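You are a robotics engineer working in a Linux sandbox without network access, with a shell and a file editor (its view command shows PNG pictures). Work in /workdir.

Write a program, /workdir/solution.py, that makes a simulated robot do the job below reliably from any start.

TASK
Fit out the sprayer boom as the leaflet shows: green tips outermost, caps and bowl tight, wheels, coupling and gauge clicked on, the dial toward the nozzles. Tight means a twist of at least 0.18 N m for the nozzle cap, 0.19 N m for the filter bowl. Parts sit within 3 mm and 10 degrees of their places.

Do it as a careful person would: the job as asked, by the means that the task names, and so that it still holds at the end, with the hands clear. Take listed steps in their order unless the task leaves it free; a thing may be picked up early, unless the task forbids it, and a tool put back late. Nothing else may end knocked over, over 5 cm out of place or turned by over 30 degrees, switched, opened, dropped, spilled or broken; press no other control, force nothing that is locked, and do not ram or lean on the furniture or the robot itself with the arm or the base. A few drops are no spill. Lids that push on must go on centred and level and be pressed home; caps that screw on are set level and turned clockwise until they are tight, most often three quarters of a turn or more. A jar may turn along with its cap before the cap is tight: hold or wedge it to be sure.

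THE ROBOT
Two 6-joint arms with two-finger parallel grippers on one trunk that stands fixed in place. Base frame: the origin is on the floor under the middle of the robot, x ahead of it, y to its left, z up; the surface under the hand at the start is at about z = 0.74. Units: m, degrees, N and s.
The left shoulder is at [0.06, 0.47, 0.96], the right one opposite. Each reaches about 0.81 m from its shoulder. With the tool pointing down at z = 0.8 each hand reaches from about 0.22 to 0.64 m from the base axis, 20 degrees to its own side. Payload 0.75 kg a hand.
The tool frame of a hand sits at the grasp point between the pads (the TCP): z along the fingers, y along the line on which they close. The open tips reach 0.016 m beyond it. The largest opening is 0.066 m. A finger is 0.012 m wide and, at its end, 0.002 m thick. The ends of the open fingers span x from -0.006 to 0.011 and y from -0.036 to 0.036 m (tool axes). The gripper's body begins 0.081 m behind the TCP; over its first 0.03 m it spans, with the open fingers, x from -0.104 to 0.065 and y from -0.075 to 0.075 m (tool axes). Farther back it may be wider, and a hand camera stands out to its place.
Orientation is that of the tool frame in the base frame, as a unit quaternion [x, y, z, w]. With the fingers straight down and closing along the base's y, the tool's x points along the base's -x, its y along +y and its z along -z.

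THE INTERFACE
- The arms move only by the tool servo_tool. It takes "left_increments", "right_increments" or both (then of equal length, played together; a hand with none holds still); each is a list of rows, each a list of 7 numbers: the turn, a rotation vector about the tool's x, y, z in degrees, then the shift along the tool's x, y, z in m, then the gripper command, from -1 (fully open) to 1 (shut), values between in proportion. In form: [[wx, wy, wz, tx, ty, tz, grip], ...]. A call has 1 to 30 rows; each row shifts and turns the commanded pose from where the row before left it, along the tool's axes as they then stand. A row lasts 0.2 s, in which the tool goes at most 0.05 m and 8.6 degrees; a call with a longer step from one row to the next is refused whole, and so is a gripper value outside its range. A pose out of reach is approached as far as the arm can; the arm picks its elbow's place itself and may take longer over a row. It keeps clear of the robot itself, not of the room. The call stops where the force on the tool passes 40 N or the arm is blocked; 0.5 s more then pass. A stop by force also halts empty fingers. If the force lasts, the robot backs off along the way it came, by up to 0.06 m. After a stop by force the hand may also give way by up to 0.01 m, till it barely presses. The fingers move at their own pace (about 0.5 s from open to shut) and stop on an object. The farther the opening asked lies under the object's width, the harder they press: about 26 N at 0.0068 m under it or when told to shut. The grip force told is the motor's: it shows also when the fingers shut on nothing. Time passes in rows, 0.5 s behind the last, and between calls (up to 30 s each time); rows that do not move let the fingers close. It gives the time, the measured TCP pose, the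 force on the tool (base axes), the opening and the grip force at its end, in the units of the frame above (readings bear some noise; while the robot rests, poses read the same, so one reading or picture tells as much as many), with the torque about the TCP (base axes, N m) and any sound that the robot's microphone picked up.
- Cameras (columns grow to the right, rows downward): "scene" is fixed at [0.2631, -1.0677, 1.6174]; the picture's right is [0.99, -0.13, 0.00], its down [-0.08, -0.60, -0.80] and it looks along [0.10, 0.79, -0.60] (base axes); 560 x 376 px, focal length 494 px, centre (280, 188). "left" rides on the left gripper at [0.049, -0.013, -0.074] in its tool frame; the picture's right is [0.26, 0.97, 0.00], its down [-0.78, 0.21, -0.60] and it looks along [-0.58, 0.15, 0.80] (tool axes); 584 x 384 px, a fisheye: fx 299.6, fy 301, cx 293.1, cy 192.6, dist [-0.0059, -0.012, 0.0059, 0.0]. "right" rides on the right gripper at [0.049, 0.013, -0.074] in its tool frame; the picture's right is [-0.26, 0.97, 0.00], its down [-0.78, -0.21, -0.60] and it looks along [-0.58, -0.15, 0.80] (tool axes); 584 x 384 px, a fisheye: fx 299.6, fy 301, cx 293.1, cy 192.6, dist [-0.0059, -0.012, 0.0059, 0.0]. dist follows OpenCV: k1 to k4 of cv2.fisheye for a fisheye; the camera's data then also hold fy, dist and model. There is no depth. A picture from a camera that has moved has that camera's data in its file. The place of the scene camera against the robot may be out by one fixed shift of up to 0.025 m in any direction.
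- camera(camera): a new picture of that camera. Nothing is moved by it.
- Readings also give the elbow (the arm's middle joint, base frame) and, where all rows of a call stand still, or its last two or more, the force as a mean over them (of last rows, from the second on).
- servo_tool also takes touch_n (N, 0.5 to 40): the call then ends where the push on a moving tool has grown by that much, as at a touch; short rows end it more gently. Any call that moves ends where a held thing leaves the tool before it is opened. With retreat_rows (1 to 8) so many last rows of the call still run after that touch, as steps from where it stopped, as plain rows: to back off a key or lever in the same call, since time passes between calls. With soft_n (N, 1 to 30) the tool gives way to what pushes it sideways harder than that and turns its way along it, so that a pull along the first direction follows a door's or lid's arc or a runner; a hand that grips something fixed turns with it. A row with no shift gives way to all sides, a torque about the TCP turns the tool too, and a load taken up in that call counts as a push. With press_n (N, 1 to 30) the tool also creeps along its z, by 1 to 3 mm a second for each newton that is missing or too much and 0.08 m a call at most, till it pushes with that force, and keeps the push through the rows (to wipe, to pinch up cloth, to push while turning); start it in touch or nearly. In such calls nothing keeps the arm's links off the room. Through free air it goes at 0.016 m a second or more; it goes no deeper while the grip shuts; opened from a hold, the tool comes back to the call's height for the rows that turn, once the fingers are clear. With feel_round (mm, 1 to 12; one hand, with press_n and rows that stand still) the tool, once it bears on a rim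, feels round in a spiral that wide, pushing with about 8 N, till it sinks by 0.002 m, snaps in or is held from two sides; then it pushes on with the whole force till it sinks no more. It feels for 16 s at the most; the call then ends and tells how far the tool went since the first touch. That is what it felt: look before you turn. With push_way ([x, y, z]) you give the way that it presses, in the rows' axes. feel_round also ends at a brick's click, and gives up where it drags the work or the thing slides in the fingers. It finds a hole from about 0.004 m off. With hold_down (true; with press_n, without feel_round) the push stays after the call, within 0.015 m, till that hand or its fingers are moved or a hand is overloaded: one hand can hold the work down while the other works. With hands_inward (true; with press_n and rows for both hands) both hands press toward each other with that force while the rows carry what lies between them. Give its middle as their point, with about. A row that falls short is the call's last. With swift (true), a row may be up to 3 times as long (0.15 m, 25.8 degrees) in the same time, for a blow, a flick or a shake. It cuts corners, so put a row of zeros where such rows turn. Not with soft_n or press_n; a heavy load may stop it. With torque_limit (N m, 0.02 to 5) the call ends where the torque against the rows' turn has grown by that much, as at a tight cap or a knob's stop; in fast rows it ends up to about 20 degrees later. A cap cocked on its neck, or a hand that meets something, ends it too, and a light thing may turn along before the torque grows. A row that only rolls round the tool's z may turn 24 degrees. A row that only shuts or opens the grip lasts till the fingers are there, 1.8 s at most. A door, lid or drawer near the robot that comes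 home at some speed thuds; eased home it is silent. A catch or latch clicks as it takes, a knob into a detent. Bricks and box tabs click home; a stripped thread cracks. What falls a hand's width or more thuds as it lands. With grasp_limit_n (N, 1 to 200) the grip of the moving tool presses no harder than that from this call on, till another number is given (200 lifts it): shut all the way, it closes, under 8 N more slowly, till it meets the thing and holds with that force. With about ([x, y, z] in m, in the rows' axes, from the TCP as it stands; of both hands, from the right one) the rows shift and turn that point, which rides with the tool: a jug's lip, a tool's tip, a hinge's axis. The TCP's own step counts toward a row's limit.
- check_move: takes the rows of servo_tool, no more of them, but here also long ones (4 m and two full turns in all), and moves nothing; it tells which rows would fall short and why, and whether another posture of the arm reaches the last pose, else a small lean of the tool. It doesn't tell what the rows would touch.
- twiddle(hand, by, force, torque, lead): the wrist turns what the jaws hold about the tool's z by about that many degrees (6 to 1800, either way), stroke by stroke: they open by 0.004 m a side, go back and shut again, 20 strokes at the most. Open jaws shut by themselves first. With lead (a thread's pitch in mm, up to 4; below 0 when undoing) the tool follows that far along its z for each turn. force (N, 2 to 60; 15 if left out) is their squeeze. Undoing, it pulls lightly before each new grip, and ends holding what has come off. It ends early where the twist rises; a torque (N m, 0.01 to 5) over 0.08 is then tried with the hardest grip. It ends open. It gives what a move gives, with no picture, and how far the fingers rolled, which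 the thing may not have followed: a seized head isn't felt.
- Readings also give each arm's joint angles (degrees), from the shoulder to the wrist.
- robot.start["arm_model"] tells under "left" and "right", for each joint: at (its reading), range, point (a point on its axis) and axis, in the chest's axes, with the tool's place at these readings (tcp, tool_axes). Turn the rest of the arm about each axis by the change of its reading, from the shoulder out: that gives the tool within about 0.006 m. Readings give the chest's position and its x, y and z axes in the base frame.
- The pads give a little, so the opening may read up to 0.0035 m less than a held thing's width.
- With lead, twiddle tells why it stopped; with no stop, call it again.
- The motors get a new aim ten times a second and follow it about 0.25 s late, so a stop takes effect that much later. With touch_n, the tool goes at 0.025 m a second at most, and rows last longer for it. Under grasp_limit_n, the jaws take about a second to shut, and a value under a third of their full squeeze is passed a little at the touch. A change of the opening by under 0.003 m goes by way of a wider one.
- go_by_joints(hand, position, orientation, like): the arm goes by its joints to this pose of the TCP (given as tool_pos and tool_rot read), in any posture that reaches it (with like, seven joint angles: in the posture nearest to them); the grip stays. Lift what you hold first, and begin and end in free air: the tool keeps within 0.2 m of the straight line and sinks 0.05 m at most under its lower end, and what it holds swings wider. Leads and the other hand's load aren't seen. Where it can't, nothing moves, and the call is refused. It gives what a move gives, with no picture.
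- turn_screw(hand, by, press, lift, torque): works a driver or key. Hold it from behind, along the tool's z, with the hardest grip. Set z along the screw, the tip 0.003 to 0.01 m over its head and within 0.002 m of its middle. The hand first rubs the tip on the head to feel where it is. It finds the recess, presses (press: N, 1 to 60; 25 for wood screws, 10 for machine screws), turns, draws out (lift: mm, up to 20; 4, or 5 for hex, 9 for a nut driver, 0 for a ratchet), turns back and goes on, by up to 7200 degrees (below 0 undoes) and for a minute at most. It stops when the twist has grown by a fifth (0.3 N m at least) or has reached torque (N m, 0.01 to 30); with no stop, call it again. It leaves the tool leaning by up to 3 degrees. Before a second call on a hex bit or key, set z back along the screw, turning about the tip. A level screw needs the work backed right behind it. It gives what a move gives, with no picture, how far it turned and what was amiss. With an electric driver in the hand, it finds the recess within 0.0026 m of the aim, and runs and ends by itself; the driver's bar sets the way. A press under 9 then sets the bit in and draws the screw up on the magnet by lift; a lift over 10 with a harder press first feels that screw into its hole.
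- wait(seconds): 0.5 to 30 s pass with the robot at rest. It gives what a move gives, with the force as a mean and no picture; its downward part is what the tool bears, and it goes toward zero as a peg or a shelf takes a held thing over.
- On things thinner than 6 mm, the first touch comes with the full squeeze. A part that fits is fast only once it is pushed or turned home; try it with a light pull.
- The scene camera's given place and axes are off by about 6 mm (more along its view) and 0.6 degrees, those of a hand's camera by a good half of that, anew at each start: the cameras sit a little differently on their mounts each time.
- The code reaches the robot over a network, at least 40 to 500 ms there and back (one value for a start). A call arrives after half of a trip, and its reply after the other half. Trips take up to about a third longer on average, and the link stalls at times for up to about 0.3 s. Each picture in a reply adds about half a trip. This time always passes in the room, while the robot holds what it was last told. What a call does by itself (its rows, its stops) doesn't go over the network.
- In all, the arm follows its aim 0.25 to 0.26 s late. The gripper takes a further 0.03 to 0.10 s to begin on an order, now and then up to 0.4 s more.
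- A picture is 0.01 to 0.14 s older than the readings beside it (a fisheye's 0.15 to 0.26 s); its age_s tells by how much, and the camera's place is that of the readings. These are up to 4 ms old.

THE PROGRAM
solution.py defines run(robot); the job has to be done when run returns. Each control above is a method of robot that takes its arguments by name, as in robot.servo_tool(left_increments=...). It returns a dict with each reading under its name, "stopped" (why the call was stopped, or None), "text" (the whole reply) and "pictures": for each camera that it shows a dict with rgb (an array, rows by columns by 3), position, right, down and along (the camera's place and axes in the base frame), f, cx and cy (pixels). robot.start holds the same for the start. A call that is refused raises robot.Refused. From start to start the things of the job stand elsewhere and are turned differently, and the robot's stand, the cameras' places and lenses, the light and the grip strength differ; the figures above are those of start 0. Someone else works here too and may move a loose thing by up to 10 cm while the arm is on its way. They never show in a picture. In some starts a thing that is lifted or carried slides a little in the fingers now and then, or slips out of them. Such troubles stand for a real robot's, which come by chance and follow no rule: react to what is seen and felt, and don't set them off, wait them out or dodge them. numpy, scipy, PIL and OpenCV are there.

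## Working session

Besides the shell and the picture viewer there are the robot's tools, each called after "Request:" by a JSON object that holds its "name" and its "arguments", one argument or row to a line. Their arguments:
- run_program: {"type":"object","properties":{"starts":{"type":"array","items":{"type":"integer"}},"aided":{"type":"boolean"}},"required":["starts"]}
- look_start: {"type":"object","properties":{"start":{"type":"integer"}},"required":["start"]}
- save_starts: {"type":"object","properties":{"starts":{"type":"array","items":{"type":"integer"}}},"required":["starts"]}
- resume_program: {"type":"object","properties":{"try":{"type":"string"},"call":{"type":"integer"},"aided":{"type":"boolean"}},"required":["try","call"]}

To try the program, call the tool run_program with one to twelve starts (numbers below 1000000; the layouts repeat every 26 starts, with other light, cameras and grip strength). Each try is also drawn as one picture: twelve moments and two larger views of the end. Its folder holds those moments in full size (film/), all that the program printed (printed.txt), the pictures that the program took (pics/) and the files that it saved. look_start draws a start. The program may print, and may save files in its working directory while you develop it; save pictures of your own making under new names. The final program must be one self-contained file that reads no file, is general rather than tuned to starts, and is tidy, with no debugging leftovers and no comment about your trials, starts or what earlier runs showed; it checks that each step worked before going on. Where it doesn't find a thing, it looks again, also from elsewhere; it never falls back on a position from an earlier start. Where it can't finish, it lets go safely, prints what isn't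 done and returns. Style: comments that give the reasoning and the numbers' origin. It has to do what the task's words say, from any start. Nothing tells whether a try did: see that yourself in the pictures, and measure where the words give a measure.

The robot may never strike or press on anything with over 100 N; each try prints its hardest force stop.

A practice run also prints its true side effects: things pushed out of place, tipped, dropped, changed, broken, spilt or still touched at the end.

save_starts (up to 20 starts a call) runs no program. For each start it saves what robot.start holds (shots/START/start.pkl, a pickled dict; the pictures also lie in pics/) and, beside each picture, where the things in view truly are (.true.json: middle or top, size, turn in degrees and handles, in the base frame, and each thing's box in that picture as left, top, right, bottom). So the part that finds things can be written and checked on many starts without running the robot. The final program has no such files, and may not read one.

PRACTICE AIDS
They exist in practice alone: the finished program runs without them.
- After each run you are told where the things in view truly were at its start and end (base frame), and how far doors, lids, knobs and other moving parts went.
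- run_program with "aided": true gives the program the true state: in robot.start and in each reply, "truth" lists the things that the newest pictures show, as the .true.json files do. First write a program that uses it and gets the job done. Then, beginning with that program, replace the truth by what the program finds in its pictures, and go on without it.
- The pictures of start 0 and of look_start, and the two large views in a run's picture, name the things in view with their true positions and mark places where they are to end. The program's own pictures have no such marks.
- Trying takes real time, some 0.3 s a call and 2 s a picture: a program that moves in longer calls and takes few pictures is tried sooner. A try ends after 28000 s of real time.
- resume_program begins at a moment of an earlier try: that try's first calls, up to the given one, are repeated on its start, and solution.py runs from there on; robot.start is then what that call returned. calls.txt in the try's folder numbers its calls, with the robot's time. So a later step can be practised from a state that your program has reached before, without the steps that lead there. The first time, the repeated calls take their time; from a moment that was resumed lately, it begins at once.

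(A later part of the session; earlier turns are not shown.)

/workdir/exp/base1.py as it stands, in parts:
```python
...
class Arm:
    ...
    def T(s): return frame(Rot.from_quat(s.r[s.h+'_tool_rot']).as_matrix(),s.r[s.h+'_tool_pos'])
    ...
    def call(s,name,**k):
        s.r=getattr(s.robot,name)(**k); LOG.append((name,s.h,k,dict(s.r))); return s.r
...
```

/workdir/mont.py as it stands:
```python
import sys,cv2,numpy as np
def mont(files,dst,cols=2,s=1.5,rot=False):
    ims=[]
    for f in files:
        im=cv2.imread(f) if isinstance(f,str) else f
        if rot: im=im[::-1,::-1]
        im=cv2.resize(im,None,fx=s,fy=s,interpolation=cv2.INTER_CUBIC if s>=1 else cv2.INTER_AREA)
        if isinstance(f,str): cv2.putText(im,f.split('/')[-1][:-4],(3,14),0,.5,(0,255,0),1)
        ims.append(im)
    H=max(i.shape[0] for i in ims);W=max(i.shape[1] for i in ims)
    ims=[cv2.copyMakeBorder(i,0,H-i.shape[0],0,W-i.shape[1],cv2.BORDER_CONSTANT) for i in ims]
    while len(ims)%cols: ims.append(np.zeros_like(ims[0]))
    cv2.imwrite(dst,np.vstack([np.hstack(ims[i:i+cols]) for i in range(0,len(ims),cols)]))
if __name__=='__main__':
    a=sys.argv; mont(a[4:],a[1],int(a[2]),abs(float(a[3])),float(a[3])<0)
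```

```bash
cd /workdir
cat > src/10_geometry.py <<'E'
import itertools

import cv2
import numpy as np
from scipy.spatial import ConvexHull
from scipy.spatial.transform import Rotation

MM = 1e-3
DEG = np.pi / 180
EX, EY, UP = np.eye(3)


# ---------------------------------------------------------------- geometry
# Poses are 4 x 4 matrices, in metres; angles are in radians.

def norm(v):
    return np.linalg.norm(v, axis=-1)


def unit(v):
    v = np.asarray(v, float)
    return v / np.maximum(norm(v), 1e-12)[..., None]


def level(v):
    """The horizontal share of a vector."""
    return np.asarray(v, float) * [1, 1, 0]


def rot(vector):
    return Rotation.from_rotvec(vector).as_matrix()


def rotvec(matrix):
    return Rotation.from_matrix(matrix[:3, :3]).as_rotvec()


def angle_between(a, b):
    return np.arccos(np.clip(unit(a) @ unit(b), -1, 1))


def swing(a, b):
    """The shortest turn that takes direction a to direction b."""
    return rot(unit(np.cross(a, b) + 1e-12 * EX) * angle_between(a, b))


def wrap(angle, period=2 * np.pi):
    return (angle + period / 2) % period - period / 2


def frame(turn=np.eye(3), place=(0, 0, 0)):
    pose = np.eye(4)
    pose[:3, :3], pose[:3, 3] = turn, place
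    return pose


def shift(offset):
    return frame(place=offset)


def inv(pose):
    return frame(pose[:3, :3].T, -pose[:3, :3].T @ pose[:3, 3])


def apply(pose, points):
    return np.asarray(points) @ pose[:3, :3].T + pose[:3, 3]


def turn_about(point, turn):
    return frame(turn, point - turn @ point)


def spread(*deviations):
    """The information matrix of independent errors with these deviations."""
    return np.diag(1 / np.square(deviations))


# ---------------------------------------------------------------- solids

def lathe(profile, at=(0, 0, 0), axis=UP):
    """Cone faces from a profile in mm.

    The profile lists (radius, height) points, up the outside and in over the
    top; a colour between them paints the faces that follow.
    """
    faces, last, colour = [], None, None
    for entry in profile:
        if len(entry) == 3:
            colour = entry
            continue
        if last is not None:
            faces.append(("cone", np.multiply(at, MM), axis, np.multiply([*last, *entry], MM), colour))
        last = entry
    return faces


def hull(corners, colour):
    return [("hull", np.multiply(corners, MM), colour)]


def box(xs, ys, zs, colour):
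    return hull(list(itertools.product(xs, ys, zs)), colour)


class Shape:
    """A rigid thing of cone faces and convex blocks, to be seen along rays."""

    SIDE_SHADE = 0.62   # a wall's brightness against a top's, lit from above

    def __init__(self, pieces, spacing):
        cones = [p[1:] for p in pieces if p[0] == "cone"]
        self.origin, self.axis, profile, colour = (
            np.array([c[i] for c in cones], float).reshape(-1, n) for i, n in enumerate((3, 3, 4, 3)))
        self.r0, self.z0, self.r1, self.z1 = profile.T
        self.length = np.hypot(self.r1 - self.r0, self.z1 - self.z0)
        # Each face is the line n_r * r + n_z * z = offset, turned round its axis.
        self.n_r, self.n_z = (self.z1 - self.z0) / self.length, (self.r0 - self.r1) / self.length
        self.offset = self.n_r * self.r0 + self.n_z * self.z0
        self.colour = colour * self._shade(self.n_z * self.axis[:, 2])
        self.blocks = []
        edges = self._rims(spacing)
        for _, corners, paint in (p for p in pieces if p[0] == "hull"):
            edges += self._add_block(corners, paint, spacing)
        self.points, self.tangents = (np.concatenate(e) for e in zip(*edges))
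        counts = np.where(abs(self.n_r) > 0.1, np.round(self.length / spacing), 0).astype(int)
        self.limb_face = np.repeat(np.arange(len(counts)), counts)
        self.limb_share = np.concatenate([(np.arange(n) + 0.5) / max(n, 1) for n in [0, *counts]])
        self.centre = (self.points.min(0) + self.points.max(0)) / 2
        self.radius = norm(self.points - self.centre).max() + spacing

    def _shade(self, upward):
        return (self.SIDE_SHADE + (1 - self.SIDE_SHADE) * np.clip(upward, 0, 1))[:, None]

    def _rims(self, spacing):
        rims = {}
        for origin, axis, *ends in zip(self.origin, self.axis, self.r0, self.z0, self.r1, self.z1):
            for r, z in (ends[:2], ends[2:]):
                turn = np.linspace(0, 2 * np.pi, int(2 * np.pi * r / spacing), endpoint=False)
                out = np.c_[np.cos(turn), np.sin(turn), 0 * turn] @ swing(UP, axis).T
                rims[(*origin, r, z)] = (origin + z * axis + r * out, np.cross(axis, out))
        return list(rims.values())

    def _add_block(self, corners, paint, spacing):
        body = ConvexHull(corners)
        planes = np.unique(body.equations.round(8), axis=0)
        self.blocks.append((planes, np.multiply(paint, self._shade(planes[:, 2]))))
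        on_plane = abs(corners @ planes[:, :3].T + planes[:, 3]) < 1e-6
        edges = []
        for i, j in itertools.combinations(range(len(corners)), 2):
            normals = planes[on_plane[i] & on_plane[j], :3]
            if len(normals) > 1 and (normals @ normals.T).min() < 0.9:
                line = corners[j] - corners[i]
                share = np.linspace(0, 1, int(norm(line) / spacing + 0.37) + 2)[1:-1, None]
                edges.append((corners[i] + share * line, unit(line) + 0 * share))
        return edges

    def cast(self, eye, rays):
        """Depth and colour of the first face that each ray from the eye meets."""
        depth, colour = np.full(len(rays), np.inf), np.zeros((len(rays), 3))
        if len(self.r0):
            start = eye - self.origin
            z, dz = (start * self.axis).sum(1), rays @ self.axis.T
            a, b, c = 1 - dz ** 2, rays @ start.T - z * dz, (start ** 2).sum(1) - z ** 2
            k, dk, weight = self.offset - self.n_z * z, -self.n_z * dz, self.n_r ** 2 + 1e-10
            qa, qb, qc = weight * a - dk ** 2, weight * b - k * dk, weight * c - k ** 2
            ray, face = np.nonzero((qb ** 2 > qa * qc) & (qa != 0))
            qa, qb, a, b, dz = (v[ray, face] for v in (qa, qb, a, b, dz))
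            found = np.full((len(rays), len(z)), np.inf)
            for sign in (-1, 1):
                t = (sign * np.sqrt(qb ** 2 - qa * qc[face]) - qb) / qa
                out = np.sqrt(abs(a * t * t + 2 * b * t + c[face])) - self.r0[face]
                up = z[face] + t * dz - self.z0[face]
                along = up * self.n_r[face] - out * self.n_z[face]
                hit = ((t > 0) & (along >= 0) & (along <= self.length[face])
                       & (abs(out * self.n_r[face] + up * self.n_z[face]) < 1e-5))
                found[ray[hit], face[hit]] = np.minimum(found[ray[hit], face[hit]], t[hit])
            depth, colour = found.min(1), self.colour[found.argmin(1)]
        for planes, paints in self.blocks:
            closing = rays @ planes[:, :3].T + 1e-12
            t = -(planes[:, :3] @ eye + planes[:, 3]) / closing
            entries = np.where(closing < 0, t, -np.inf)
            enter, leave = entries.max(1), np.where(closing > 0, t, np.inf).min(1)
            hit = (enter > 0) & (enter < leave) & (enter < depth)
            depth[hit], colour[hit] = enter[hit], paints[entries[hit].argmax(1)]
        return depth, colour

    def edges(self, eye):
        """Points and tangents of all rims, creases and outlines, seen from the eye."""
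        i, share = self.limb_face, self.limb_share
        axis, start = self.axis[i], eye - self.origin[i]
        height = (start * axis).sum(1)
        toward = start - height[:, None] * axis
        cos = (self.offset[i] - self.n_z[i] * height) / (self.n_r[i] * norm(toward) + 1e-12)
        cos, toward = np.clip(cos, -1, 1)[:, None], unit(toward)
        dr, dz = (self.r1 - self.r0)[i, None], (self.z1 - self.z0)[i, None]
        points, tangents = [self.points], [self.tangents]
        for side in (-1, 1):
            out = cos * toward + side * np.sqrt(1 - cos ** 2) * np.cross(axis, toward)
            line = dr * out + dz * axis
            points.append(self.origin[i] + self.r0[i, None] * out + self.z0[i, None] * axis + share[:, None] * line)
            tangents.append(unit(line))
        return np.concatenate(points), np.concatenate(tangents)


E
cat > src/30_vision.py <<'E'
# ---------------------------------------------------------------- seeing

def tone(rgb):
    """Log brightness and two log colour ratios.

    Differences of these do not change with exposure or colour cast. The
    ratios weigh more, since shade and gloss change mostly the brightness.
    """
    mix = np.array([[1 / 3, 1.0, 0.5], [1 / 3, -1.0, 0.5], [1 / 3, 0.0, -1.0]], np.float32)
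    return np.log(np.asarray(rgb, np.float32) + 12) @ mix


def sample(image, pixels):
    flat = np.asarray(pixels, np.float32).reshape(-1, 2)
    padded = np.pad(flat, ((0, 1024 - len(flat) % 1024), (0, 0))).reshape(-1, 1024, 2)
    values = cv2.remap(image, padded, None, cv2.INTER_LINEAR, borderMode=cv2.BORDER_REPLICATE)
    return values.reshape(-1, *image.shape[2:])[:len(flat)].reshape(pixels.shape[:-1] + image.shape[2:])


class View:
    """A hand camera's fisheye picture and the pose from which it was taken."""

    def __init__(self, picture, pose):
        self.rgb = cv2.GaussianBlur(np.asarray(picture["rgb"], np.float32), (0, 0), 0.6)
        self.focal = np.array([picture["f"], picture["fy"]])
        self.middle = np.array([picture["cx"], picture["cy"]]) - PIXEL_CENTRE
        self.bend = [*picture["dist"][::-1], 1.0]
        self.pose = pose

    @property
    def eye(self):
        return self.pose[:3, 3]

    def project(self, points):
        p = (points - self.eye) @ self.pose[:3, :3]
        off = np.hypot(p[..., 0], p[..., 1]) + 1e-12
        angle = np.arctan2(off, p[..., 2])
        scale = angle * np.polyval(self.bend, angle ** 2) / off
        return p[..., :2] * scale[..., None] * self.focal + self.middle

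    def rays(self, pixels):
        p = (pixels - self.middle) / self.focal
        angle = bent = norm(p)
        for _ in range(3):
            angle = bent / np.polyval(self.bend, angle ** 2)
        rays = np.concatenate([unit(p) * np.sin(angle)[..., None], np.cos(angle)[..., None]], -1)
        return rays @ self.pose[:3, :3].T

    def shows(self, pixels, margin=3):
        """Inside the frame, and inside the lens's image circle of 318 px."""
        size = np.array(self.rgb.shape[1::-1])
        inside = ((pixels > margin) & (pixels < size - 1 - margin)).all(-1)
        return inside & (norm(pixels - self.middle) < 318 - margin)

    def expect(self, pixels, scene):
        """Depth and colour that the scene, a list of (shape, pose), gives these pixels."""
        rays = self.rays(pixels)
        depth, colour = np.full(len(rays), np.inf), np.tile(np.array(TABLE, float), (len(rays), 1))
        for shape, pose in scene:
            to_centre = apply(pose, shape.centre) - self.eye
            near = np.flatnonzero(norm(np.cross(rays, to_centre)) < shape.radius)
            if len(near):
                d, c = shape.cast(apply(inv(pose), self.eye), rays[near] @ pose[:3, :3])
                nearer = d < depth[near]
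                depth[near[nearer]], colour[near[nearer]] = d[nearer], c[nearer]
        return depth, colour


class Edges:
    """A shape's visible edges in one view, each with the steps of colour found across it."""

    CHOICES = 3

    def __init__(self, view, shape, pose, others, reach):
        points, tangents = shape.edges(apply(inv(pose), view.eye))
        world = apply(pose, points)
        pixels = view.project(world)
        run = view.project(apply(pose, points + 1e-4 * tangents)) - pixels
        normals = unit(run[:, ::-1] * [1, -1])
        scene = [(shape, pose), *others]
        keep = np.flatnonzero(view.shows(pixels))
        keep = keep[view.expect(pixels[keep], scene)[0] > norm(world[keep] - view.eye) - 0.5 * MM]
        before, after = (view.expect(pixels[keep] + s * normals[keep], scene)[1] for s in (-0.4, 0.4))
        step = tone(after) - tone(before)
        clear = norm(step) > 0.25
        keep, step, paint = keep[clear], step[clear], unit(after - before)[clear]
        self.view, self.index, self.points, self.normals = view, keep, points[keep], normals[keep]

        offsets = np.arange(-reach - 2, reach + 3)
        lines = pixels[keep, None] + offsets[:, None] * self.normals[:, None]
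        aside = unit(run[keep])[:, None]
        colours = sum(sample(view.rgb, lines + s * aside) for s in (-1, 0, 1)) / 3
        slope = np.einsum("nkc,nc->nk", colours[:, 2:] - colours[:, :-2], paint)
        low, peak, high = slope[:, :-2], slope[:, 1:-1], slope[:, 2:]
        seen = tone(colours[:, 4:]) - tone(colours[:, :-4])
        along = np.maximum(np.einsum("nkc,nc->nk", seen, unit(step)), 0)
        # A step counts by how much of the expected one it has, and how well its hue agrees.
        score = np.clip(1.8 * along / norm(step)[:, None] - 0.25, 0, 1) * (along / (norm(seen) + 1e-6)) ** 3
        score *= (peak > low) & (peak >= high) & (peak > 4) & view.shows(lines[:, 2:-2], 2)
        place = offsets[2:-2] + 0.5 * (high - low) / np.maximum(2 * peak - low - high, 1e-6)
        best = np.argsort(-score * (1 - 0.3 * abs(offsets[2:-2]) / reach), 1)[:, :self.CHOICES]
        self.score = np.take_along_axis(score, best, 1)
        self.found = (np.clip(np.take_along_axis(place, best, 1), -99, 99)
                      + (pixels[keep] * self.normals).sum(1)[:, None])

    def across(self, world):
        return (self.view.project(world) * self.normals).sum(-1)

    def match(self, pose, centre, blur):
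        """Each edge's miss in pixels, its weight, and its change with a turn and shift of the pose."""
        world = apply(pose, self.points)
        here = self.across(world)
        gradient = ((self.across(world + 1e-5 * np.eye(3)[:, None]) - here) / 1e-5).T
        miss = self.found - here[:, None]
        weight = self.score * np.exp(-0.5 * (miss / blur) ** 2)
        total = weight.sum(1) + 1e-12
        return (weight * miss).sum(1) / total, total / (total + 0.15), np.c_[np.cross(world - centre, gradient), gradient]


class Fit:
    """The pose at which a shape's edges lie best on those of some views.

    belief is the information on the starting pose: a turn about the shape's
    centre, then a shift, in the room's axes. share is the part of the edges
    in sight that were found, count their number.
    """

    EDGE_NOISE = 1.5    # px; more than the scatter, since neighbours err alike

    def __init__(self, views, shape, pose, belief, reaches=(8, 3)):
        start, self.pose = pose, pose
        for reach in reaches:
            edges = [Edges(view, shape, self.pose, others, reach) for view, others in views]
            for blur in np.geomspace(0.6 * reach, max(0.8, 0.15 * reach), 7):
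                centre = apply(self.pose, shape.centre)
                miss, weight, slope = map(np.concatenate, zip(*(e.match(self.pose, centre, blur) for e in edges)))
                weighted = slope.T * weight / max(blur, self.EDGE_NOISE) ** 2
                moved = np.r_[rotvec(self.pose @ inv(start)), centre - apply(start, shape.centre)]
                self.information = weighted @ slope
                change = np.linalg.solve(self.information + belief, weighted @ miss - belief @ moved)
                self.pose = shift(change[3:]) @ turn_about(centre, rot(change[:3])) @ self.pose
        self.count = weight.sum()
        self.share = self.count / (len(weight) + 5)
        self.edges = edges


E
cat > dims.py <<'E'
exec(open('/workdir/src/10_geometry.py').read())
PIXEL_CENTRE=0.5
TABLE=(185,185,185); PLATE=(85,90,100); BLACK=(28,28,29); HOLE=(4,4,4); WHITE=(240,240,240); STEEL=(290,290,290); BRASS=(225,180,85); FINGER=(42,42,42)
exec(open('/workdir/src/30_vision.py').read())
np.set_printoptions(suppress=True,linewidth=200,precision=3)
import pickle
D0=dict(px=80,py=195,lx0=-77,lx1=-65,ly=43,nx=-37,n1=50,n2=150,nz=75,nr=10.5,ni=7.3,bh=13,bw=13,bz=47,pz=30,pr=10,e0=6,e1=14,e2=176,e3=184,er=11.5,c1=25,c2=123,cx=15,cy=6,cz=43,bx=47,cb1=123,cb2=-75,br=9.5,be=-110,vy=100,vx=6,xr=8,vhx=14,vhy=12,vz=48,vr=9.5,vz1=55,sr=4,sz=70,fy=43,fr=21,fz=52,fr1=16,fz1=62,fi=13.5,fc=9.5,gy=-32,gr=10,gz0=52,gr1=11.5,gr2=10.3,gz=69,gi=5.5,ky=166,kr=13,kz0=52,kr1=6.5,kz=72,scx=70,scy=185,scr=4,scz=13)
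def boom(d):
    globals().update({'_'+k:v for k,v in d.items()})
    pm=lambda c,h:(c-h,c+h)
    P=box(pm(0,_px),pm(0,_py),(0,10),PLATE)+box((_lx0,_lx1),pm(0,_ly),(9,10.3),WHITE)
    for s in (1,-1):
        for x in (-_scx,_scx): P+=lathe([WHITE,(_scr,10),(_scr,_scz),(0,_scz)],(x,s*_scy,0))
        for y in (_n1,_n2):
            P+=box(pm(_nx,_bh),pm(s*y,_bw),(17,_bz),BLACK)
            P+=lathe([BLACK,(_nr,_bz),(_nr,_nz),(_ni,_nz),HOLE,(_ni,50),(0,50)],(_nx,s*y,0))
        P+=lathe([BLACK,(0,_e0),(_er,_e0),(_er,_e1),(_pr,_e1),STEEL,(_pr,_e2),BLACK,(_er,_e2),(_er,_e3),(0,_e3)],(_nx,0,_pz),s*EY)
        for x,y in ((_nx,s*_c1),(_nx,s*_c2),(_bx,_cb1 if s>0 else _cb2)): P+=box(pm(x,_cx),pm(y,_cy),(10,_cz),WHITE)
        P+=lathe([BLACK,(_xr,_nx),(_xr,_bx)],(0,s*_vy,_pz),EX)
        P+=box(pm(_vx,_vhx),pm(s*_vy,_vhy),(10,_vz),BLACK)
        P+=lathe([BRASS,(_vr,_vz),(_vr,_vz1),(_sr,_vz1),(_sr,_sz-1),(_sr-1,_sz),(0,_sz)],(_vx,s*_vy,0))
    P+=lathe([BLACK,(0,_be),(_br,_be),(_br,_ky)],(_bx,0,_pz),EY)
    P+=lathe([BLACK,(_fr,10),(_fr,_fz),(_fr1,_fz),(_fr1,_fz1),(_fi,_fz1),HOLE,(_fi,55),(_fc,55),(_fc,_fz1),BLACK,(0,_fz1)],(_bx,_fy,0))
    P+=lathe([BRASS,(_gr,10),(_gr,_gz0-2),(_gr1,_gz0-2),(_gr1,_gz0+1),(_gr2,_gz0+3),(_gr2,_gz-1),(_gr2-1,_gz),(_gi,_gz),(90,55,15),(_gi,50),(0,50)],(_bx,_gy,0))
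    P+=lathe([BRASS,(_kr,10),(_kr,_kz0),(_kr1,_kz0),(_kr1,_kz-1.5),(_kr1-1.5,_kz),(0,_kz)],(_bx,_ky,0))
    return Shape(P,4.013*MM)
def camT(p): return frame(Rotation.from_matrix(np.array([p['right'],p['down'],p['along']]).T).as_matrix(),p['position'])
def toolT(r,h): return frame(Rotation.from_quat(r[h+'_tool_rot']).as_matrix(),r[h+'_tool_pos'])
def draw(view,edges,pose,shape,s=3,gamma=.7,im=None):
    if im is None: im=cv2.resize((255*(view.rgb[:,:,::-1]/255)**gamma).astype(np.uint8),None,fx=s,fy=s,interpolation=cv2.INTER_CUBIC)
    m,w,_=edges.match(pose,pose[:3,3],1.)
    for p,ww in zip(view.project(apply(pose,edges.points)),w):
        cv2.circle(im,tuple(np.round(((p+.5)*s-.5)*16).astype(int)),20,(0,255,0) if ww>.4 else (255,0,255),-1,cv2.LINE_AA,4)
    return im
E
cat > a5.py <<'E'
from dims import *
from scipy.optimize import least_squares
log=pickle.load(open('runs/005_start0/log.pkl','rb'))
P=[(h,r) for n,h,k,r in log if n=='pic']
for hh in('left','right'):
    M=[inv(toolT(p['reading'],h))@camT(p) for h,p in P if h==hh]
    print(np.mean(M,0).round(5).tolist(),np.std(M,0)[:3].round(4).tolist())
mount=np.mean([inv(toolT(p['reading'],h))@camT(p) for h,p in P if h=='left'],0)
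v=View(P[0][1],mount)
W=[66,33,17.2]
for name,L,R in [('tip near',[(301,182),(378,198),(418,205)],[(610,255),(540,236),(502,227)]),('tip far',[(299,222),(373,239),(410,246)],[(592,290),(524,273),(489,265)]),('hollow',[(262,252),(348,268),(390,281)],[(625,330),(548,315),(509,301)]),('rail',[(122,287),(254,318),(334,336)],[(768,417),(633,405),(613,393)]),('outer',[(25,250),(126,273),(178,283)],[(840,421),(775,411),(729,402)])]:
    s=least_squares(lambda x:np.ravel([v.project(np.array([x[0],sg*(x[1]+w/2)+x[3],x[2]])*MM)-((np.array(o)+.5)/1.6-.5) for sg,O in((-1,L),(1,R)) for w,o in zip(W,O)]),[0,0,0,0.],loss='soft_l1')
    print(name,s.x,np.abs(s.fun).round(0))
for name,sg,w,o in [('far',-1,66,(150,585)),('far',1,66,(630,610)),('far',-1,33,(247,610)),('far',1,33,(545,610)),('bulge',-1,33,(135,450)),('bulge',1,33,(778,490)),('bulge',1,66,(868,480)),('bulge',1,66,(850,430)),('bulge',1,66,(845,555)),('b',1,66,(835,610))]:
    r=v.rays(np.array(o)/1.6); t=(sg*(w/2+1)*MM-v.eye[1])/r[1]; print(name,(v.eye+t*r)/MM)
E
python3 a5.py
```

```text
[[0.25608, -0.77551, -0.57706, 0.04801], [0.96665, 0.20464, 0.15396, -0.0121], [-0.00131, -0.59724, 0.80206, -0.07427], [0.0, 0.0, 0.0, 1.0]] [[0.0019, 0.001, 0.0014, 0.001], [0.0005, 0.0016, 0.0016, 0.0006], [0.0013, 0.0013, 0.001, 0.0007]]
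[[-0.25607, -0.77493, -0.57785, 0.04824], [0.96665, -0.20581, -0.15236, 0.01257], [-0.00086, -0.59759, 0.8018, -0.07406], [0.0, 0.0, 0.0, 1.0]] [[0.0018, 0.0006, 0.0009, 0.0005], [0.0005, 0.0021, 0.0017, 0.0004], [0.0019, 0.0009, 0.0006, 0.0003]]
tip near [ 6.958  0.279 12.789 -2.726] [0. 0. 1. 0. 0. 1. 0. 0. 0. 0. 1. 0.]
tip far [-2.789  0.078 13.309 -2.603] [0. 1. 0. 0. 0. 0. 0. 1. 0. 0. 0. 0.]
hollow [-0.428  2.42  -3.352 -2.51 ] [0. 0. 0. 1. 0. 1. 0. 0. 0. 1. 0. 2.]
rail [ 16.674   6.115 -40.192  -2.511] [ 1.  0.  1.  2.  1.  1.  1.  1. 24.  3.  0.  1.]
outer [ 17.389  23.732 -39.104  -2.029] [0. 0. 4. 1. 1. 4. 1. 4. 0. 3. 3. 1.]
far [ -6.574 -34.    -62.044]
far [-21.263  34.    -52.034]
far [ 19.102 -17.5   -67.398]
far [-18.916  17.5   -52.36 ]
bulge [ 38.441 -17.5   -69.18 ]
bulge [ 26.881  17.5   -59.474]
bulge [ 26.246  34.    -58.261]
bulge [ 27.176  34.    -52.41 ]
bulge [ 20.146  34.    -63.274]
b [ 16.675  34.    -68.018]
```

```bash
cd /workdir; cat >> dims.py <<'E'
F0=dict(a0=5,a1=15,z0=16,y0=0.2,t0=1.5,y1=2,t1=24,ax0=0,ax1=0)
def finger(d,s):
    return hull([(d['ax0']+x*d['a0'],s*y,d['z0']) for x in(-1,1) for y in(d['y0'],d['t0'])]+[(d['ax1']+x*d['a1'],s*y,-37) for x in(-1,1) for y in(d['y1'],d['t1'])],FINGER)
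def moved(P,o): return [('hull',c+np.multiply(o,MM),col) for _,c,col in P]
def fingers(d,w): return Shape(moved(finger(d,1),(0,w/2,0))+moved(finger(d,-1),(0,-w/2,0)),1.507*MM)
def roots(w): return Shape(sum([hull([(x,s*(w/2+y),z) for y in(0,29) for x,z in((-17,-36),(17,-36),(27,-45),(28,-60),(24,-85),(-24,-85),(-25,-50))],FINGER) for s in(1,-1)],[]),10*MM)
def MOUNT(h):
    s=1 if h=='left' else -1
    return frame(Rotation.from_matrix([[s*.2561,-.7752,-.5775],[.9667,s*.2052,s*.1532],[0,-.5974,.8019]]).as_matrix(),[.0485,-s*.0126,-.0741])
def jointfit(items,build,d,free,reach,blur,prior=2.):
    "items: dict(views=[(view,others)],pose,belief,arg); refines dims d and poses"
    cache={}
    def shp(k,arg):
        if (k,arg) not in cache: cache[k,arg]=build(dict(d,**({k:d[k]+1e-3} if k else {})),*arg)
        return cache[k,arg]
    H=np.eye(len(free))/prior**2; g=np.zeros(len(free)); ee=[]
    for it in items:
        arg=it.get('arg',()); S=shp(None,arg); f=Fit(it['views'],S,it['pose'],it['belief'],reach); it['pose']=f.pose; it['fit']=f
        if f.share<it.get('min',.3): continue
        A=[]
        for e in f.edges:
            m,w,J=e.match(f.pose,apply(f.pose,S.centre),blur); eye=apply(inv(f.pose),e.view.eye)
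            p0=S.edges(eye)[0]; a0=e.across(apply(f.pose,p0[e.index])); Jd=[]
            for k in free:
                p=shp(k,arg).edges(eye)[0]
                j=(e.across(apply(f.pose,p[e.index]))-a0)/1e-3 if len(p)==len(p0) else 0*a0
                Jd.append(np.where(abs(j)>30,0,j))
            A.append((m,w,J,np.array(Jd).T)); ee.append((w*m*m).sum()/(w.sum()+1e-9))
        m,w,J,Jd=map(np.concatenate,zip(*A))
        Hp=np.linalg.inv((J.T*w)@J+it['belief']); B=(Jd.T*w)@J
        H+=(Jd.T*w)@Jd-B@Hp@B.T; g+=(Jd.T*w)@m-B@Hp@((J.T*w)@m)
    st=np.linalg.solve(H,g)
    for k,x in zip(free,st): d[k]=float(d[k]+x)
    print('rms',np.sqrt(np.mean(ee)).round(3),'share',np.mean([it['fit'].share for it in items]).round(3),'step',abs(st).max().round(2),flush=True)
E
cat > a6.py <<'E'
from dims import *
from mont import mont
items=[]
def add(p,h,w):
    v=View(p,MOUNT(h)); items.append(dict(views=[(v,[(roots(w),np.eye(4))])],pose=np.eye(4),belief=spread(*[.02*DEG]*3,*[5*MM]*3),arg=(w,)))
for i in range(26):
    st=pickle.load(open(f'shots/{i}/start.pkl','rb'))
    for h in('left','right'): add(st['pictures'][h],h,66)
for s in (0,3,8):
    for n,h,k,p in pickle.load(open(f'runs/005_start{s}/log.pkl','rb')):
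        if n=='pic' and k=='grip': add(p,h,{50:50,33:33,17:17,0:0,66:66,49:50,16:17}[round(p['reading'][h+'_width']*1000)])
d=dict(F0)
for reach in ((24,10,4),(6,3),(4,),(3,),(3,),(3,)):
    jointfit(items,fingers,d,[k for k in d if k not in('z0','ax0')],reach,2 if reach[0]>3 else 1); print({k:round(v,2) for k,v in d.items()})
O=np.array([it['pose'][:3,3]/MM for it in items]); print(O[:52:2].mean(0),O[1:52:2].mean(0),O[:52].std(0)); print(O[52:].reshape(6,5,3).round(1).tolist()); print([round(float(it['fit'].share),2) for it in items])
mont([draw(it['views'][0][0],it['fit'].edges[0],it['pose'],None,1.5) for it in (items[3],items[54])],'v/a.png',2,1)
E
time python3 a6.py
```

```text
rms 1.226 share 0.564 step 3.34
{'a0': 4.77, 'a1': 18.34, 'z0': 16, 'y0': -0.25, 't0': 1.59, 'y1': 4.01, 't1': 25.24, 'ax0': 0, 'ax1': -3.08}
rms 0.53 share 0.717 step 1.19
{'a0': 4.9, 'a1': 19.54, 'z0': 16, 'y0': -0.22, 't0': 1.55, 'y1': 4.96, 't1': 25.18, 'ax0': 0, 'ax1': -4.07}
rms 0.504 share 0.726 step 0.12
{'a0': 4.92, 'a1': 19.66, 'z0': 16, 'y0': -0.22, 't0': 1.59, 'y1': 5.08, 't1': 25.21, 'ax0': 0, 'ax1': -4.17}
rms 0.336 share 0.727 step 0.13
{'a0': 4.92, 'a1': 19.67, 'z0': 16, 'y0': -0.15, 't0': 1.59, 'y1': 5.12, 't1': 25.09, 'ax0': 0, 'ax1': -4.13}
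rms 0.329 share 0.728 step 0.04
{'a0': 4.93, 'a1': 19.67, 'z0': 16, 'y0': -0.11, 't0': 1.61, 'y1': 5.15, 't1': 25.13, 'ax0': 0, 'ax1': -4.13}
rms 0.324 share 0.728 step 0.04
{'a0': 4.94, 'a1': 19.68, 'z0': 16, 'y0': -0.07, 't0': 1.65, 'y1': 5.18, 't1': 25.15, 'ax0': 0, 'ax1': -4.12}
[ 3.793 -0.133 -0.711] [ 3.142 -0.364 -0.444] [2.395 1.854 3.505]
[[[2.4, -3.4, -2.8], [2.5, -3.4, -3.1], [2.7, -3.4, -3.5], [-0.6, -2.7, 2.2], [2.2, -3.3, -2.3]], [[0.1, -0.8, -1.1], [0.2, -0.8, -1.2], [0.4, -0.7, -1.7], [-1.4, -1.4, 0.7], [0.1, -0.8, -1.0]], [[1.4, 4.2, -0.5], [1.6, 4.1, -1.0], [2.2, 3.8, -2.5], [0.2, 4.8, 0.7], [1.3, 4.3, -0.4]], [[4.6, -0.1, -5.8], [4.7, -0.1, -6.2], [5.2, 0.1, -7.2], [0.4, -1.6, 2.0], [4.4, -0.1, -5.3]], [[8.9, -0.2, -8.8], [8.9, -0.3, -9.0], [9.2, -0.3, -9.5], [3.7, 1.8, 2.4], [8.8, -0.2, -8.7]], [[1.2, 1.5, -0.8], [1.3, 1.5, -1.0], [1.4, 1.5, -1.4], [-0.6, 0.9, 1.5], [1.2, 1.5, -0.8]]]
[0.74, 0.7, 0.68, 0.75, 0.8, 0.69, 0.69, 0.7, 0.67, 0.72, 0.65, 0.65, 0.64, 0.68, 0.73, 0.68, 0.74, 0.63, 0.72, 0.71, 0.66, 0.66, 0.71, 0.7, 0.71, 0.72, 0.71, 0.73, 0.71, 0.7, 0.72, 0.71, 0.67, 0.7, 0.72, 0.75, 0.75, 0.69, 0.65, 0.7, 0.74, 0.66, 0.68, 0.71, 0.8, 0.65, 0.7, 0.72, 0.69, 0.74, 0.62, 0.62, 0.8, 0.79, 0.79, 0.66, 0.79, 0.82, 0.82, 0.81, 0.78, 0.82, 0.82, 0.77, 0.79, 0.75, 0.8, 0.72, 0.71, 0.81, 0.79, 0.68, 0.75, 0.76, 0.79, 0.78, 0.75, 0.8, 0.82, 0.8, 0.75, 0.79]
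real	0m8.208s
user	0m7.624s
sys	0m0.584s
```

View /workdir/v/a.png

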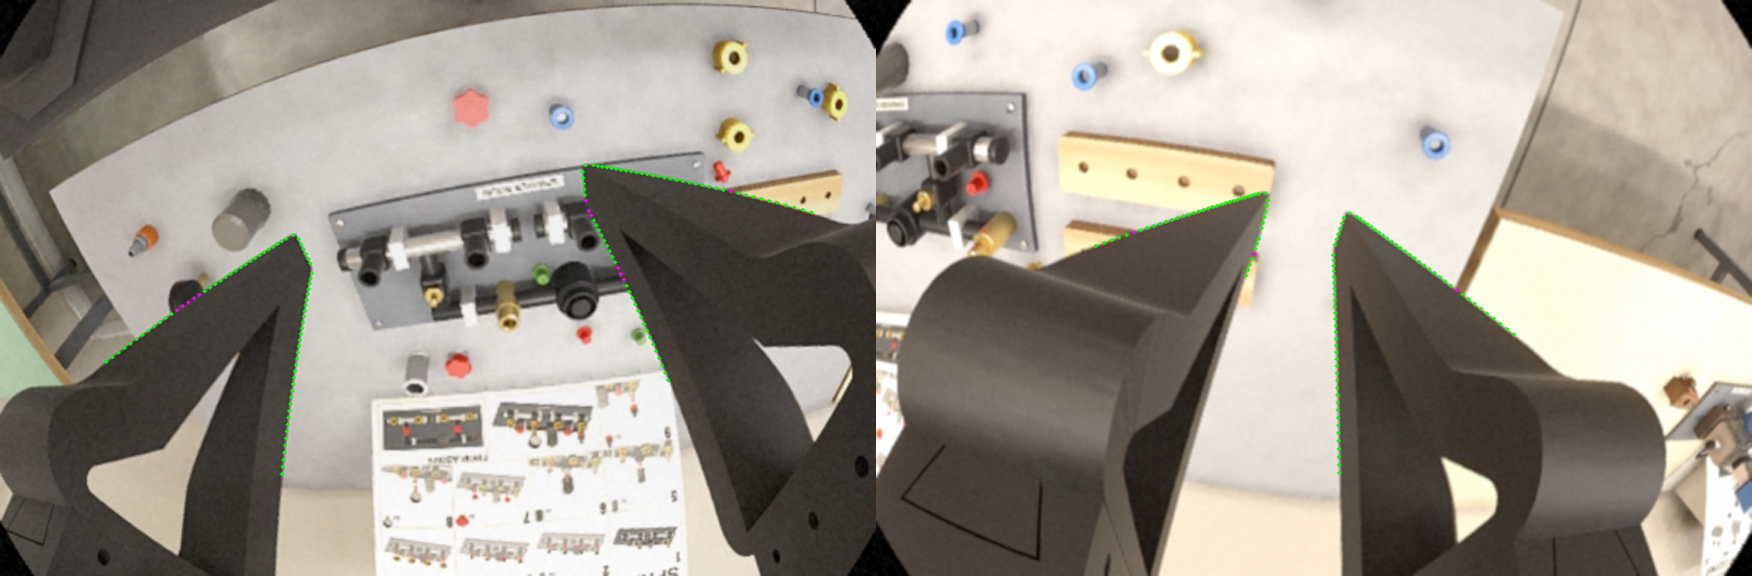

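```bash
cd /workdir; cat > a6.py <<'E'
from dims import *
items=[]
for s in (0,3,8):
  for hh in('left','right'):
    V=[]
    for n,h,k,p in pickle.load(open(f'runs/005_start{s}/log.pkl','rb')):
        if n=='pic' and k=='grip' and h==hh:
            w=p['reading'][h+'_width']*1000
            if w<5: continue
            for sg in(1,-1):
                S=shift([0,sg*(2-w/2*MM),0]); V.append((View(p,S@MOUNT(h)),[(roots(w),S)]))
    items.append(dict(views=V,pose=shift([.003,0,0]),belief=spread(*[1e-7]*3,*[5*MM]*3),arg=(4000,)))
d=dict(F0,a1=17,y1=5,t1=25)
def fb(d,w):
    S=fingers(d,w); return S
for reach in ((30,10,4),(6,3),(4,),(3,),(3,),(3,)):
    jointfit(items,fb,d,[k for k in d if k not in('z0','ax0')],reach,2 if reach[0]>3 else 1)
print({k:round(v,2) for k,v in d.items()}); print([it['pose'][:3,3]/MM for it in items])
E
python3 a6.py
cat > a7.py <<'E'
from dims import *
from mont import mont
FD=dict(F0,a0=4.9,a1=16.5,y0=0,t0=1.65,y1=5.5,t1=24.5,ax1=0)
FS=fingers(FD,66);RS=roots(66)
d=dict(D0); S=boom(d)
def coarse(v,others,T,ranges):
    uv=np.stack(np.meshgrid(np.arange(4,584,5.),np.arange(4,384,5.)),-1).reshape(-1,2)
    dep,col=v.expect(uv,[(S,T)]); r=v.rays(uv); dep=np.where(np.isfinite(dep),dep,(.74-v.eye[2])/r[:,2])
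    X=apply(inv(T),v.eye+dep[:,None]*r); k=np.flatnonzero((abs(X[:,0])<.1)&(abs(X[:,1])<.215)); k=k[::max(1,len(k)//700)]; X=X[k]; c=tone(col[k]); c-=c.mean(0)
    im=tone(v.rgb); best=(-9,T)
    m=np.isinf(v.expect(uv,others)[0]).reshape(76,-1).astype(np.float32); m=cv2.resize(m,(584,384))
    im=cv2.GaussianBlur(im,(0,0),2)
    for a in ranges[2]:
      for x in ranges[0]:
        Ts=[shift([x,y,0])@T@frame(rot(UP*a*DEG)) for y in ranges[1]]
        px=v.project(np.array([apply(t,X) for t in Ts])); w=(sample(m,px)*v.shows(px))[...,None]; s=sample(im,px); s=(s-(s*w).sum(1,keepdims=True)/(w.sum(1,keepdims=True)+1))*w
        sc=(s*c).sum((1,2))/np.sqrt((s*s).sum((1,2))*(c*c*w).sum((1,2))+1e-6)*w.mean((1,2))**.3
        if sc.max()>best[0]: best=(sc.max(),Ts[sc.argmax()])
    return best
items=[]
for s in (0,3,8):
  log=pickle.load(open(f'runs/005_start{s}/log.pkl','rb'))
  for hh in('left','right'):
    P=[p for n,h,k,p in log if n=='pic' and h==hh]
    off=Fit([(View(P[-1],MOUNT(hh)),[(RS,np.eye(4))])],FS,shift([.003,0,0]),spread(*[1e-5]*3,*[5*MM]*3),(30,10,3)).pose
    B=shift([.47,0,.74]); E=np.eye(3)
    for i in [5,4]+list(range(6,24))+[2,3]:
        p=P[i]; G=camT(p)@inv(MOUNT(hh)); G0=G.copy(); G=turn_about(G[:3,3],E)@G@shift([.003,0,0]); v=View(p,G@inv(off)@MOUNT(hh)); oth=[(FS,G),(RS,G)]
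        if i==5: sc,T=coarse(v,oth,B,(np.arange(-.06,.06,.007),np.arange(-.12,.12,.007),range(-12,13,3)))
        else: sc,T=coarse(v,oth,B,(np.arange(-.012,.013,.004),np.arange(-.012,.013,.004),range(-2,3,2)))
        bel=spread(*[4*DEG]*3,*[15*MM]*3); f=Fit([(v,oth)],S,T,bel,(12,8,4))
        items.append(dict(views=[(v,oth)],pose=f.pose,belief=bel,s=s,h=hh,i=i,G=G,G0=G0,reading=p['reading'],off=off)); print(s,hh,i,round(sc,2),round(f.share,2),end='; ')
        if i==5:
            E=swing(f.pose[:3,2],UP); B=turn_about(G[:3,3],E)@f.pose
print()
for reach in ((6,4),(5,),(4,),(3,),(3,)):
    jointfit(items,boom,d,list(d),reach,2 if reach[0]>3 else 1)
print({k:round(v,1) for k,v in d.items()})
mont([draw(it['views'][0][0],it['fit'].edges[0],it['pose'],None,1.6) for it in (items[10],items[5],items[22+12],items[66+14])],'v/a.png',2,1)
for it in items: it['share']=it['fit'].share; it['info']=it['fit'].information; del it['fit']
pickle.dump((d,items),open('boomfit.pkl','wb'))
E
time python3 a7.py
```

```text
rms 1.383 share 0.557 step 3.27
rms 0.395 share 0.798 step 0.46
rms 0.389 share 0.801 step 0.02
rms 0.313 share 0.801 step 0.03
rms 0.312 share 0.801 step 0.01
rms 0.312 share 0.801 step 0.02
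{'a0': 4.93, 'a1': 19.53, 'z0': 16, 'y0': 0.02, 't0': 1.76, 'y1': 5.09, 't1': 24.89, 'ax0': 0, 'ax1': -3.78}
[array([ 2.05 , -3.337, -2.212]), array([-0.238, -0.878, -0.419]), array([1.04 , 4.285, 0.08 ]), array([ 4.276, -0.149, -5.231]), array([ 8.66 , -0.171, -8.358]), array([ 0.953,  1.436, -0.381])]
0 left 5 0.75 0.49; 0 left 4 0.77 0.5; 0 left 6 0.78 0.47; 0 left 7 0.84 0.49; 0 left 8 0.75 0.49; 0 left 9 0.73 0.43; 0 left 10 0.75 0.41; 0 left 11 0.71 0.36; 0 left 12 0.79 0.42; 0 left 13 0.77 0.41; 0 left 14 0.78 0.41; 0 left 15 0.76 0.41; 0 left 16 0.78 0.46; 0 left 17 0.79 0.46; 0 left 18 0.77 0.4; 0 left 19 0.8 0.36; 0 left 20 0.79 0.56; 0 left 21 0.77 0.34; 0 left 22 0.78 0.29; 0 left 23 0.73 0.47; 0 left 2 0.78 0.53; 0 left 3 0.65 0.53; 0 right 5 0.71 0.47; 0 right 4 0.71 0.46; 0 right 6 0.76 0.49; 0 right 7 0.78 0.48; 0 right 8 0.74 0.49; 0 right 9 0.73 0.47; 0 right 10 0.73 0.43; 0 right 11 0.73 0.29; 0 right 12 0.84 0.48; 0 right 13 0.8 0.39; 0 right 14 0.78 0.39; 0 right 15 0.74 0.41; 0 right 16 0.74 0.42; 0 right 17 0.76 0.42; 0 right 18 0.76 0.41; 0 right 19 0.8 0.4; 0 right 20 0.77 0.41; 0 right 21 0.78 0.38; 0 right 22 0.77 0.33; 0 right 23 0.73 0.47; 0 right 2 0.8 0.54; 0 right 3 0.74 0.73; 3 left 5 0.28 0.07; 3 left 4 0.04 0.07; 3 left 6 0.18 0.08; 3 left 7 0.1 0.08; 3 left 8 0.23 0.08; 3 left 9 0.24 0.11; 3 left 10 0.1 0.12; 3 left 11 0.18 0.09; 3 left 12 0.0 0.0; 3 left 13 0.22 0.04; 3 left 14 0.23 0.11; 3 left 15 0.14 0.06; 3 left 16 0.16 0.06; 3 left 17 0.13 0.09; 3 left 18 0.1 0.09; 3 left 19 0.03 0.04; 3 left 20 0.05 0.17; 3 left 21 0.04 0.1; 3 left 22 0.16 0.1; 3 left 23 0.23 0.05; 3 left 2 0.15 0.1; 3 left 3 0.42 0.0; 3 right 5 0.27 0.19; 3 right 4 0.32 0.26; 3 right 6 0.38 0.19; 3 right 7 0.33 0.17; 3 right 8 0.4 0.22; 3 right 9 0.43 0.23; 3 right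 10 0.34 0.17; 3 right 11 0.26 0.21; 3 right 12 0.45 0.3; 3 right 13 0.38 0.17; 3 right 14 0.41 0.2; 3 right 15 0.34 0.2; 3 right 16 0.45 0.13; 3 right 17 0.35 0.11; 3 right 18 0.25 0.17; 3 right 19 0.35 0.19; 3 right 20 0.18 0.07; 3 right 21 0.04 0.06; 3 right 22 0.19 0.14; 3 right 23 0.45 0.23; 3 right 2 0.24 0.17; 3 right 3 0.33 0.27; 8 left 5 0.76 0.48; 8 left 4 0.78 0.48; 8 left 6 0.77 0.43; 8 left 7 0.85 0.48; 8 left 8 0.73 0.49; 8 left 9 0.69 0.44; 8 left 10 0.77 0.38; 8 left 11 0.74 0.34; 8 left 12 0.81 0.39; 8 left 13 0.75 0.39; 8 left 14 0.79 0.39; 8 left 15 0.78 0.38; 8 left 16 0.8 0.44; 8 left 17 0.77 0.45; 8 left 18 0.78 0.37; 8 left 19 0.79 0.34; 8 left 20 0.64 0.61; 8 left 21 0.74 0.35; 8 left 22 0.68 0.29; 8 left 23 0.76 0.48; 8 left 2 0.56 0.51; 8 left 3 0.66 0.49; 8 right 5 0.73 0.47; 8 right 4 0.76 0.46; 8 right 6 0.78 0.49; 8 right 7 0.8 0.49; 8 right 8 0.75 0.51; 8 right 9 0.75 0.47; 8 right 10 0.75 0.42; 8 right 11 0.71 0.34; 8 right 12 0.84 0.46; 8 right 13 0.78 0.41; 8 right 14 0.78 0.39; 8 right 15 0.77 0.4; 8 right 16 0.75 0.44; 8 right 17 0.74 0.42; 8 right 18 0.76 0.43; 8 right 19 0.81 0.38; 8 right 20 0.71 0.44; 8 right 21 0.76 0.37; 8 right 22 0.69 0.33; 8 right 23 0.75 0.48; 8 right 2 0.83 0.52; 8 right 3 0.79 0.67; 
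rms 1.457 share 0.339 step 3.83
rms 1.023 share 0.43 step 2.12
rms 0.88 share 0.455 step 0.72
rms 0.667 share 0.458 step 0.85
rms 0.661 share 0.459 step 0.56
{'px': 78.7, 'py': 195.1, 'lx0': -76.5, 'lx1': -63.9, 'ly': 42.4, 'nx': -37.1, 'n1': 50.2, 'n2': 150.5, 'nz': 73.6, 'nr': 10.4, 'ni': 7.7, 'bh': 12.6, 'bw': 11.7, 'bz': 46.1, 'pz': 32.2, 'pr': 9.5, 'e0': 7.5, 'e1': 15.9, 'e2': 179.9, 'e3': 188.1, 'er': 11.5, 'c1': 26.0, 'c2': 125.5, 'cx': 14.8, 'cy': 6.8, 'cz': 44.1, 'bx': 47.2, 'cb1': 122.5, 'cb2': -72.3, 'br': 9.4, 'be': -112.2, 'vy': 100.4, 'vx': 6.1, 'xr': 8.6, 'vhx': 12.4, 'vhy': 11.3, 'vz': 49.4, 'vr': 8.8, 'vz1': 57.0, 'sr': 3.7, 'sz': 69.8, 'fy': 42.2, 'fr': 22.9, 'fz': 47.3, 'fr1': 17.5, 'fz1': 59.9, 'fi': 15.7, 'fc': 10.4, 'gy': -32.2, 'gr': 12.2, 'gz0': 48.7, 'gr1': 13.0, 'gr2': 11.0, 'gz': 67.4, 'gi': 6.3, 'ky': 165.5, 'kr': 12.7, 'kz0': 51.0, 'kr1': 6.8, 'kz': 72.0, 'scx': 68.2, 'scy': 184.8, 'scr': 2.9, 'scz': 11.5}
real	2m4.839s
user	3m20.719s
sys	0m7.488s
```

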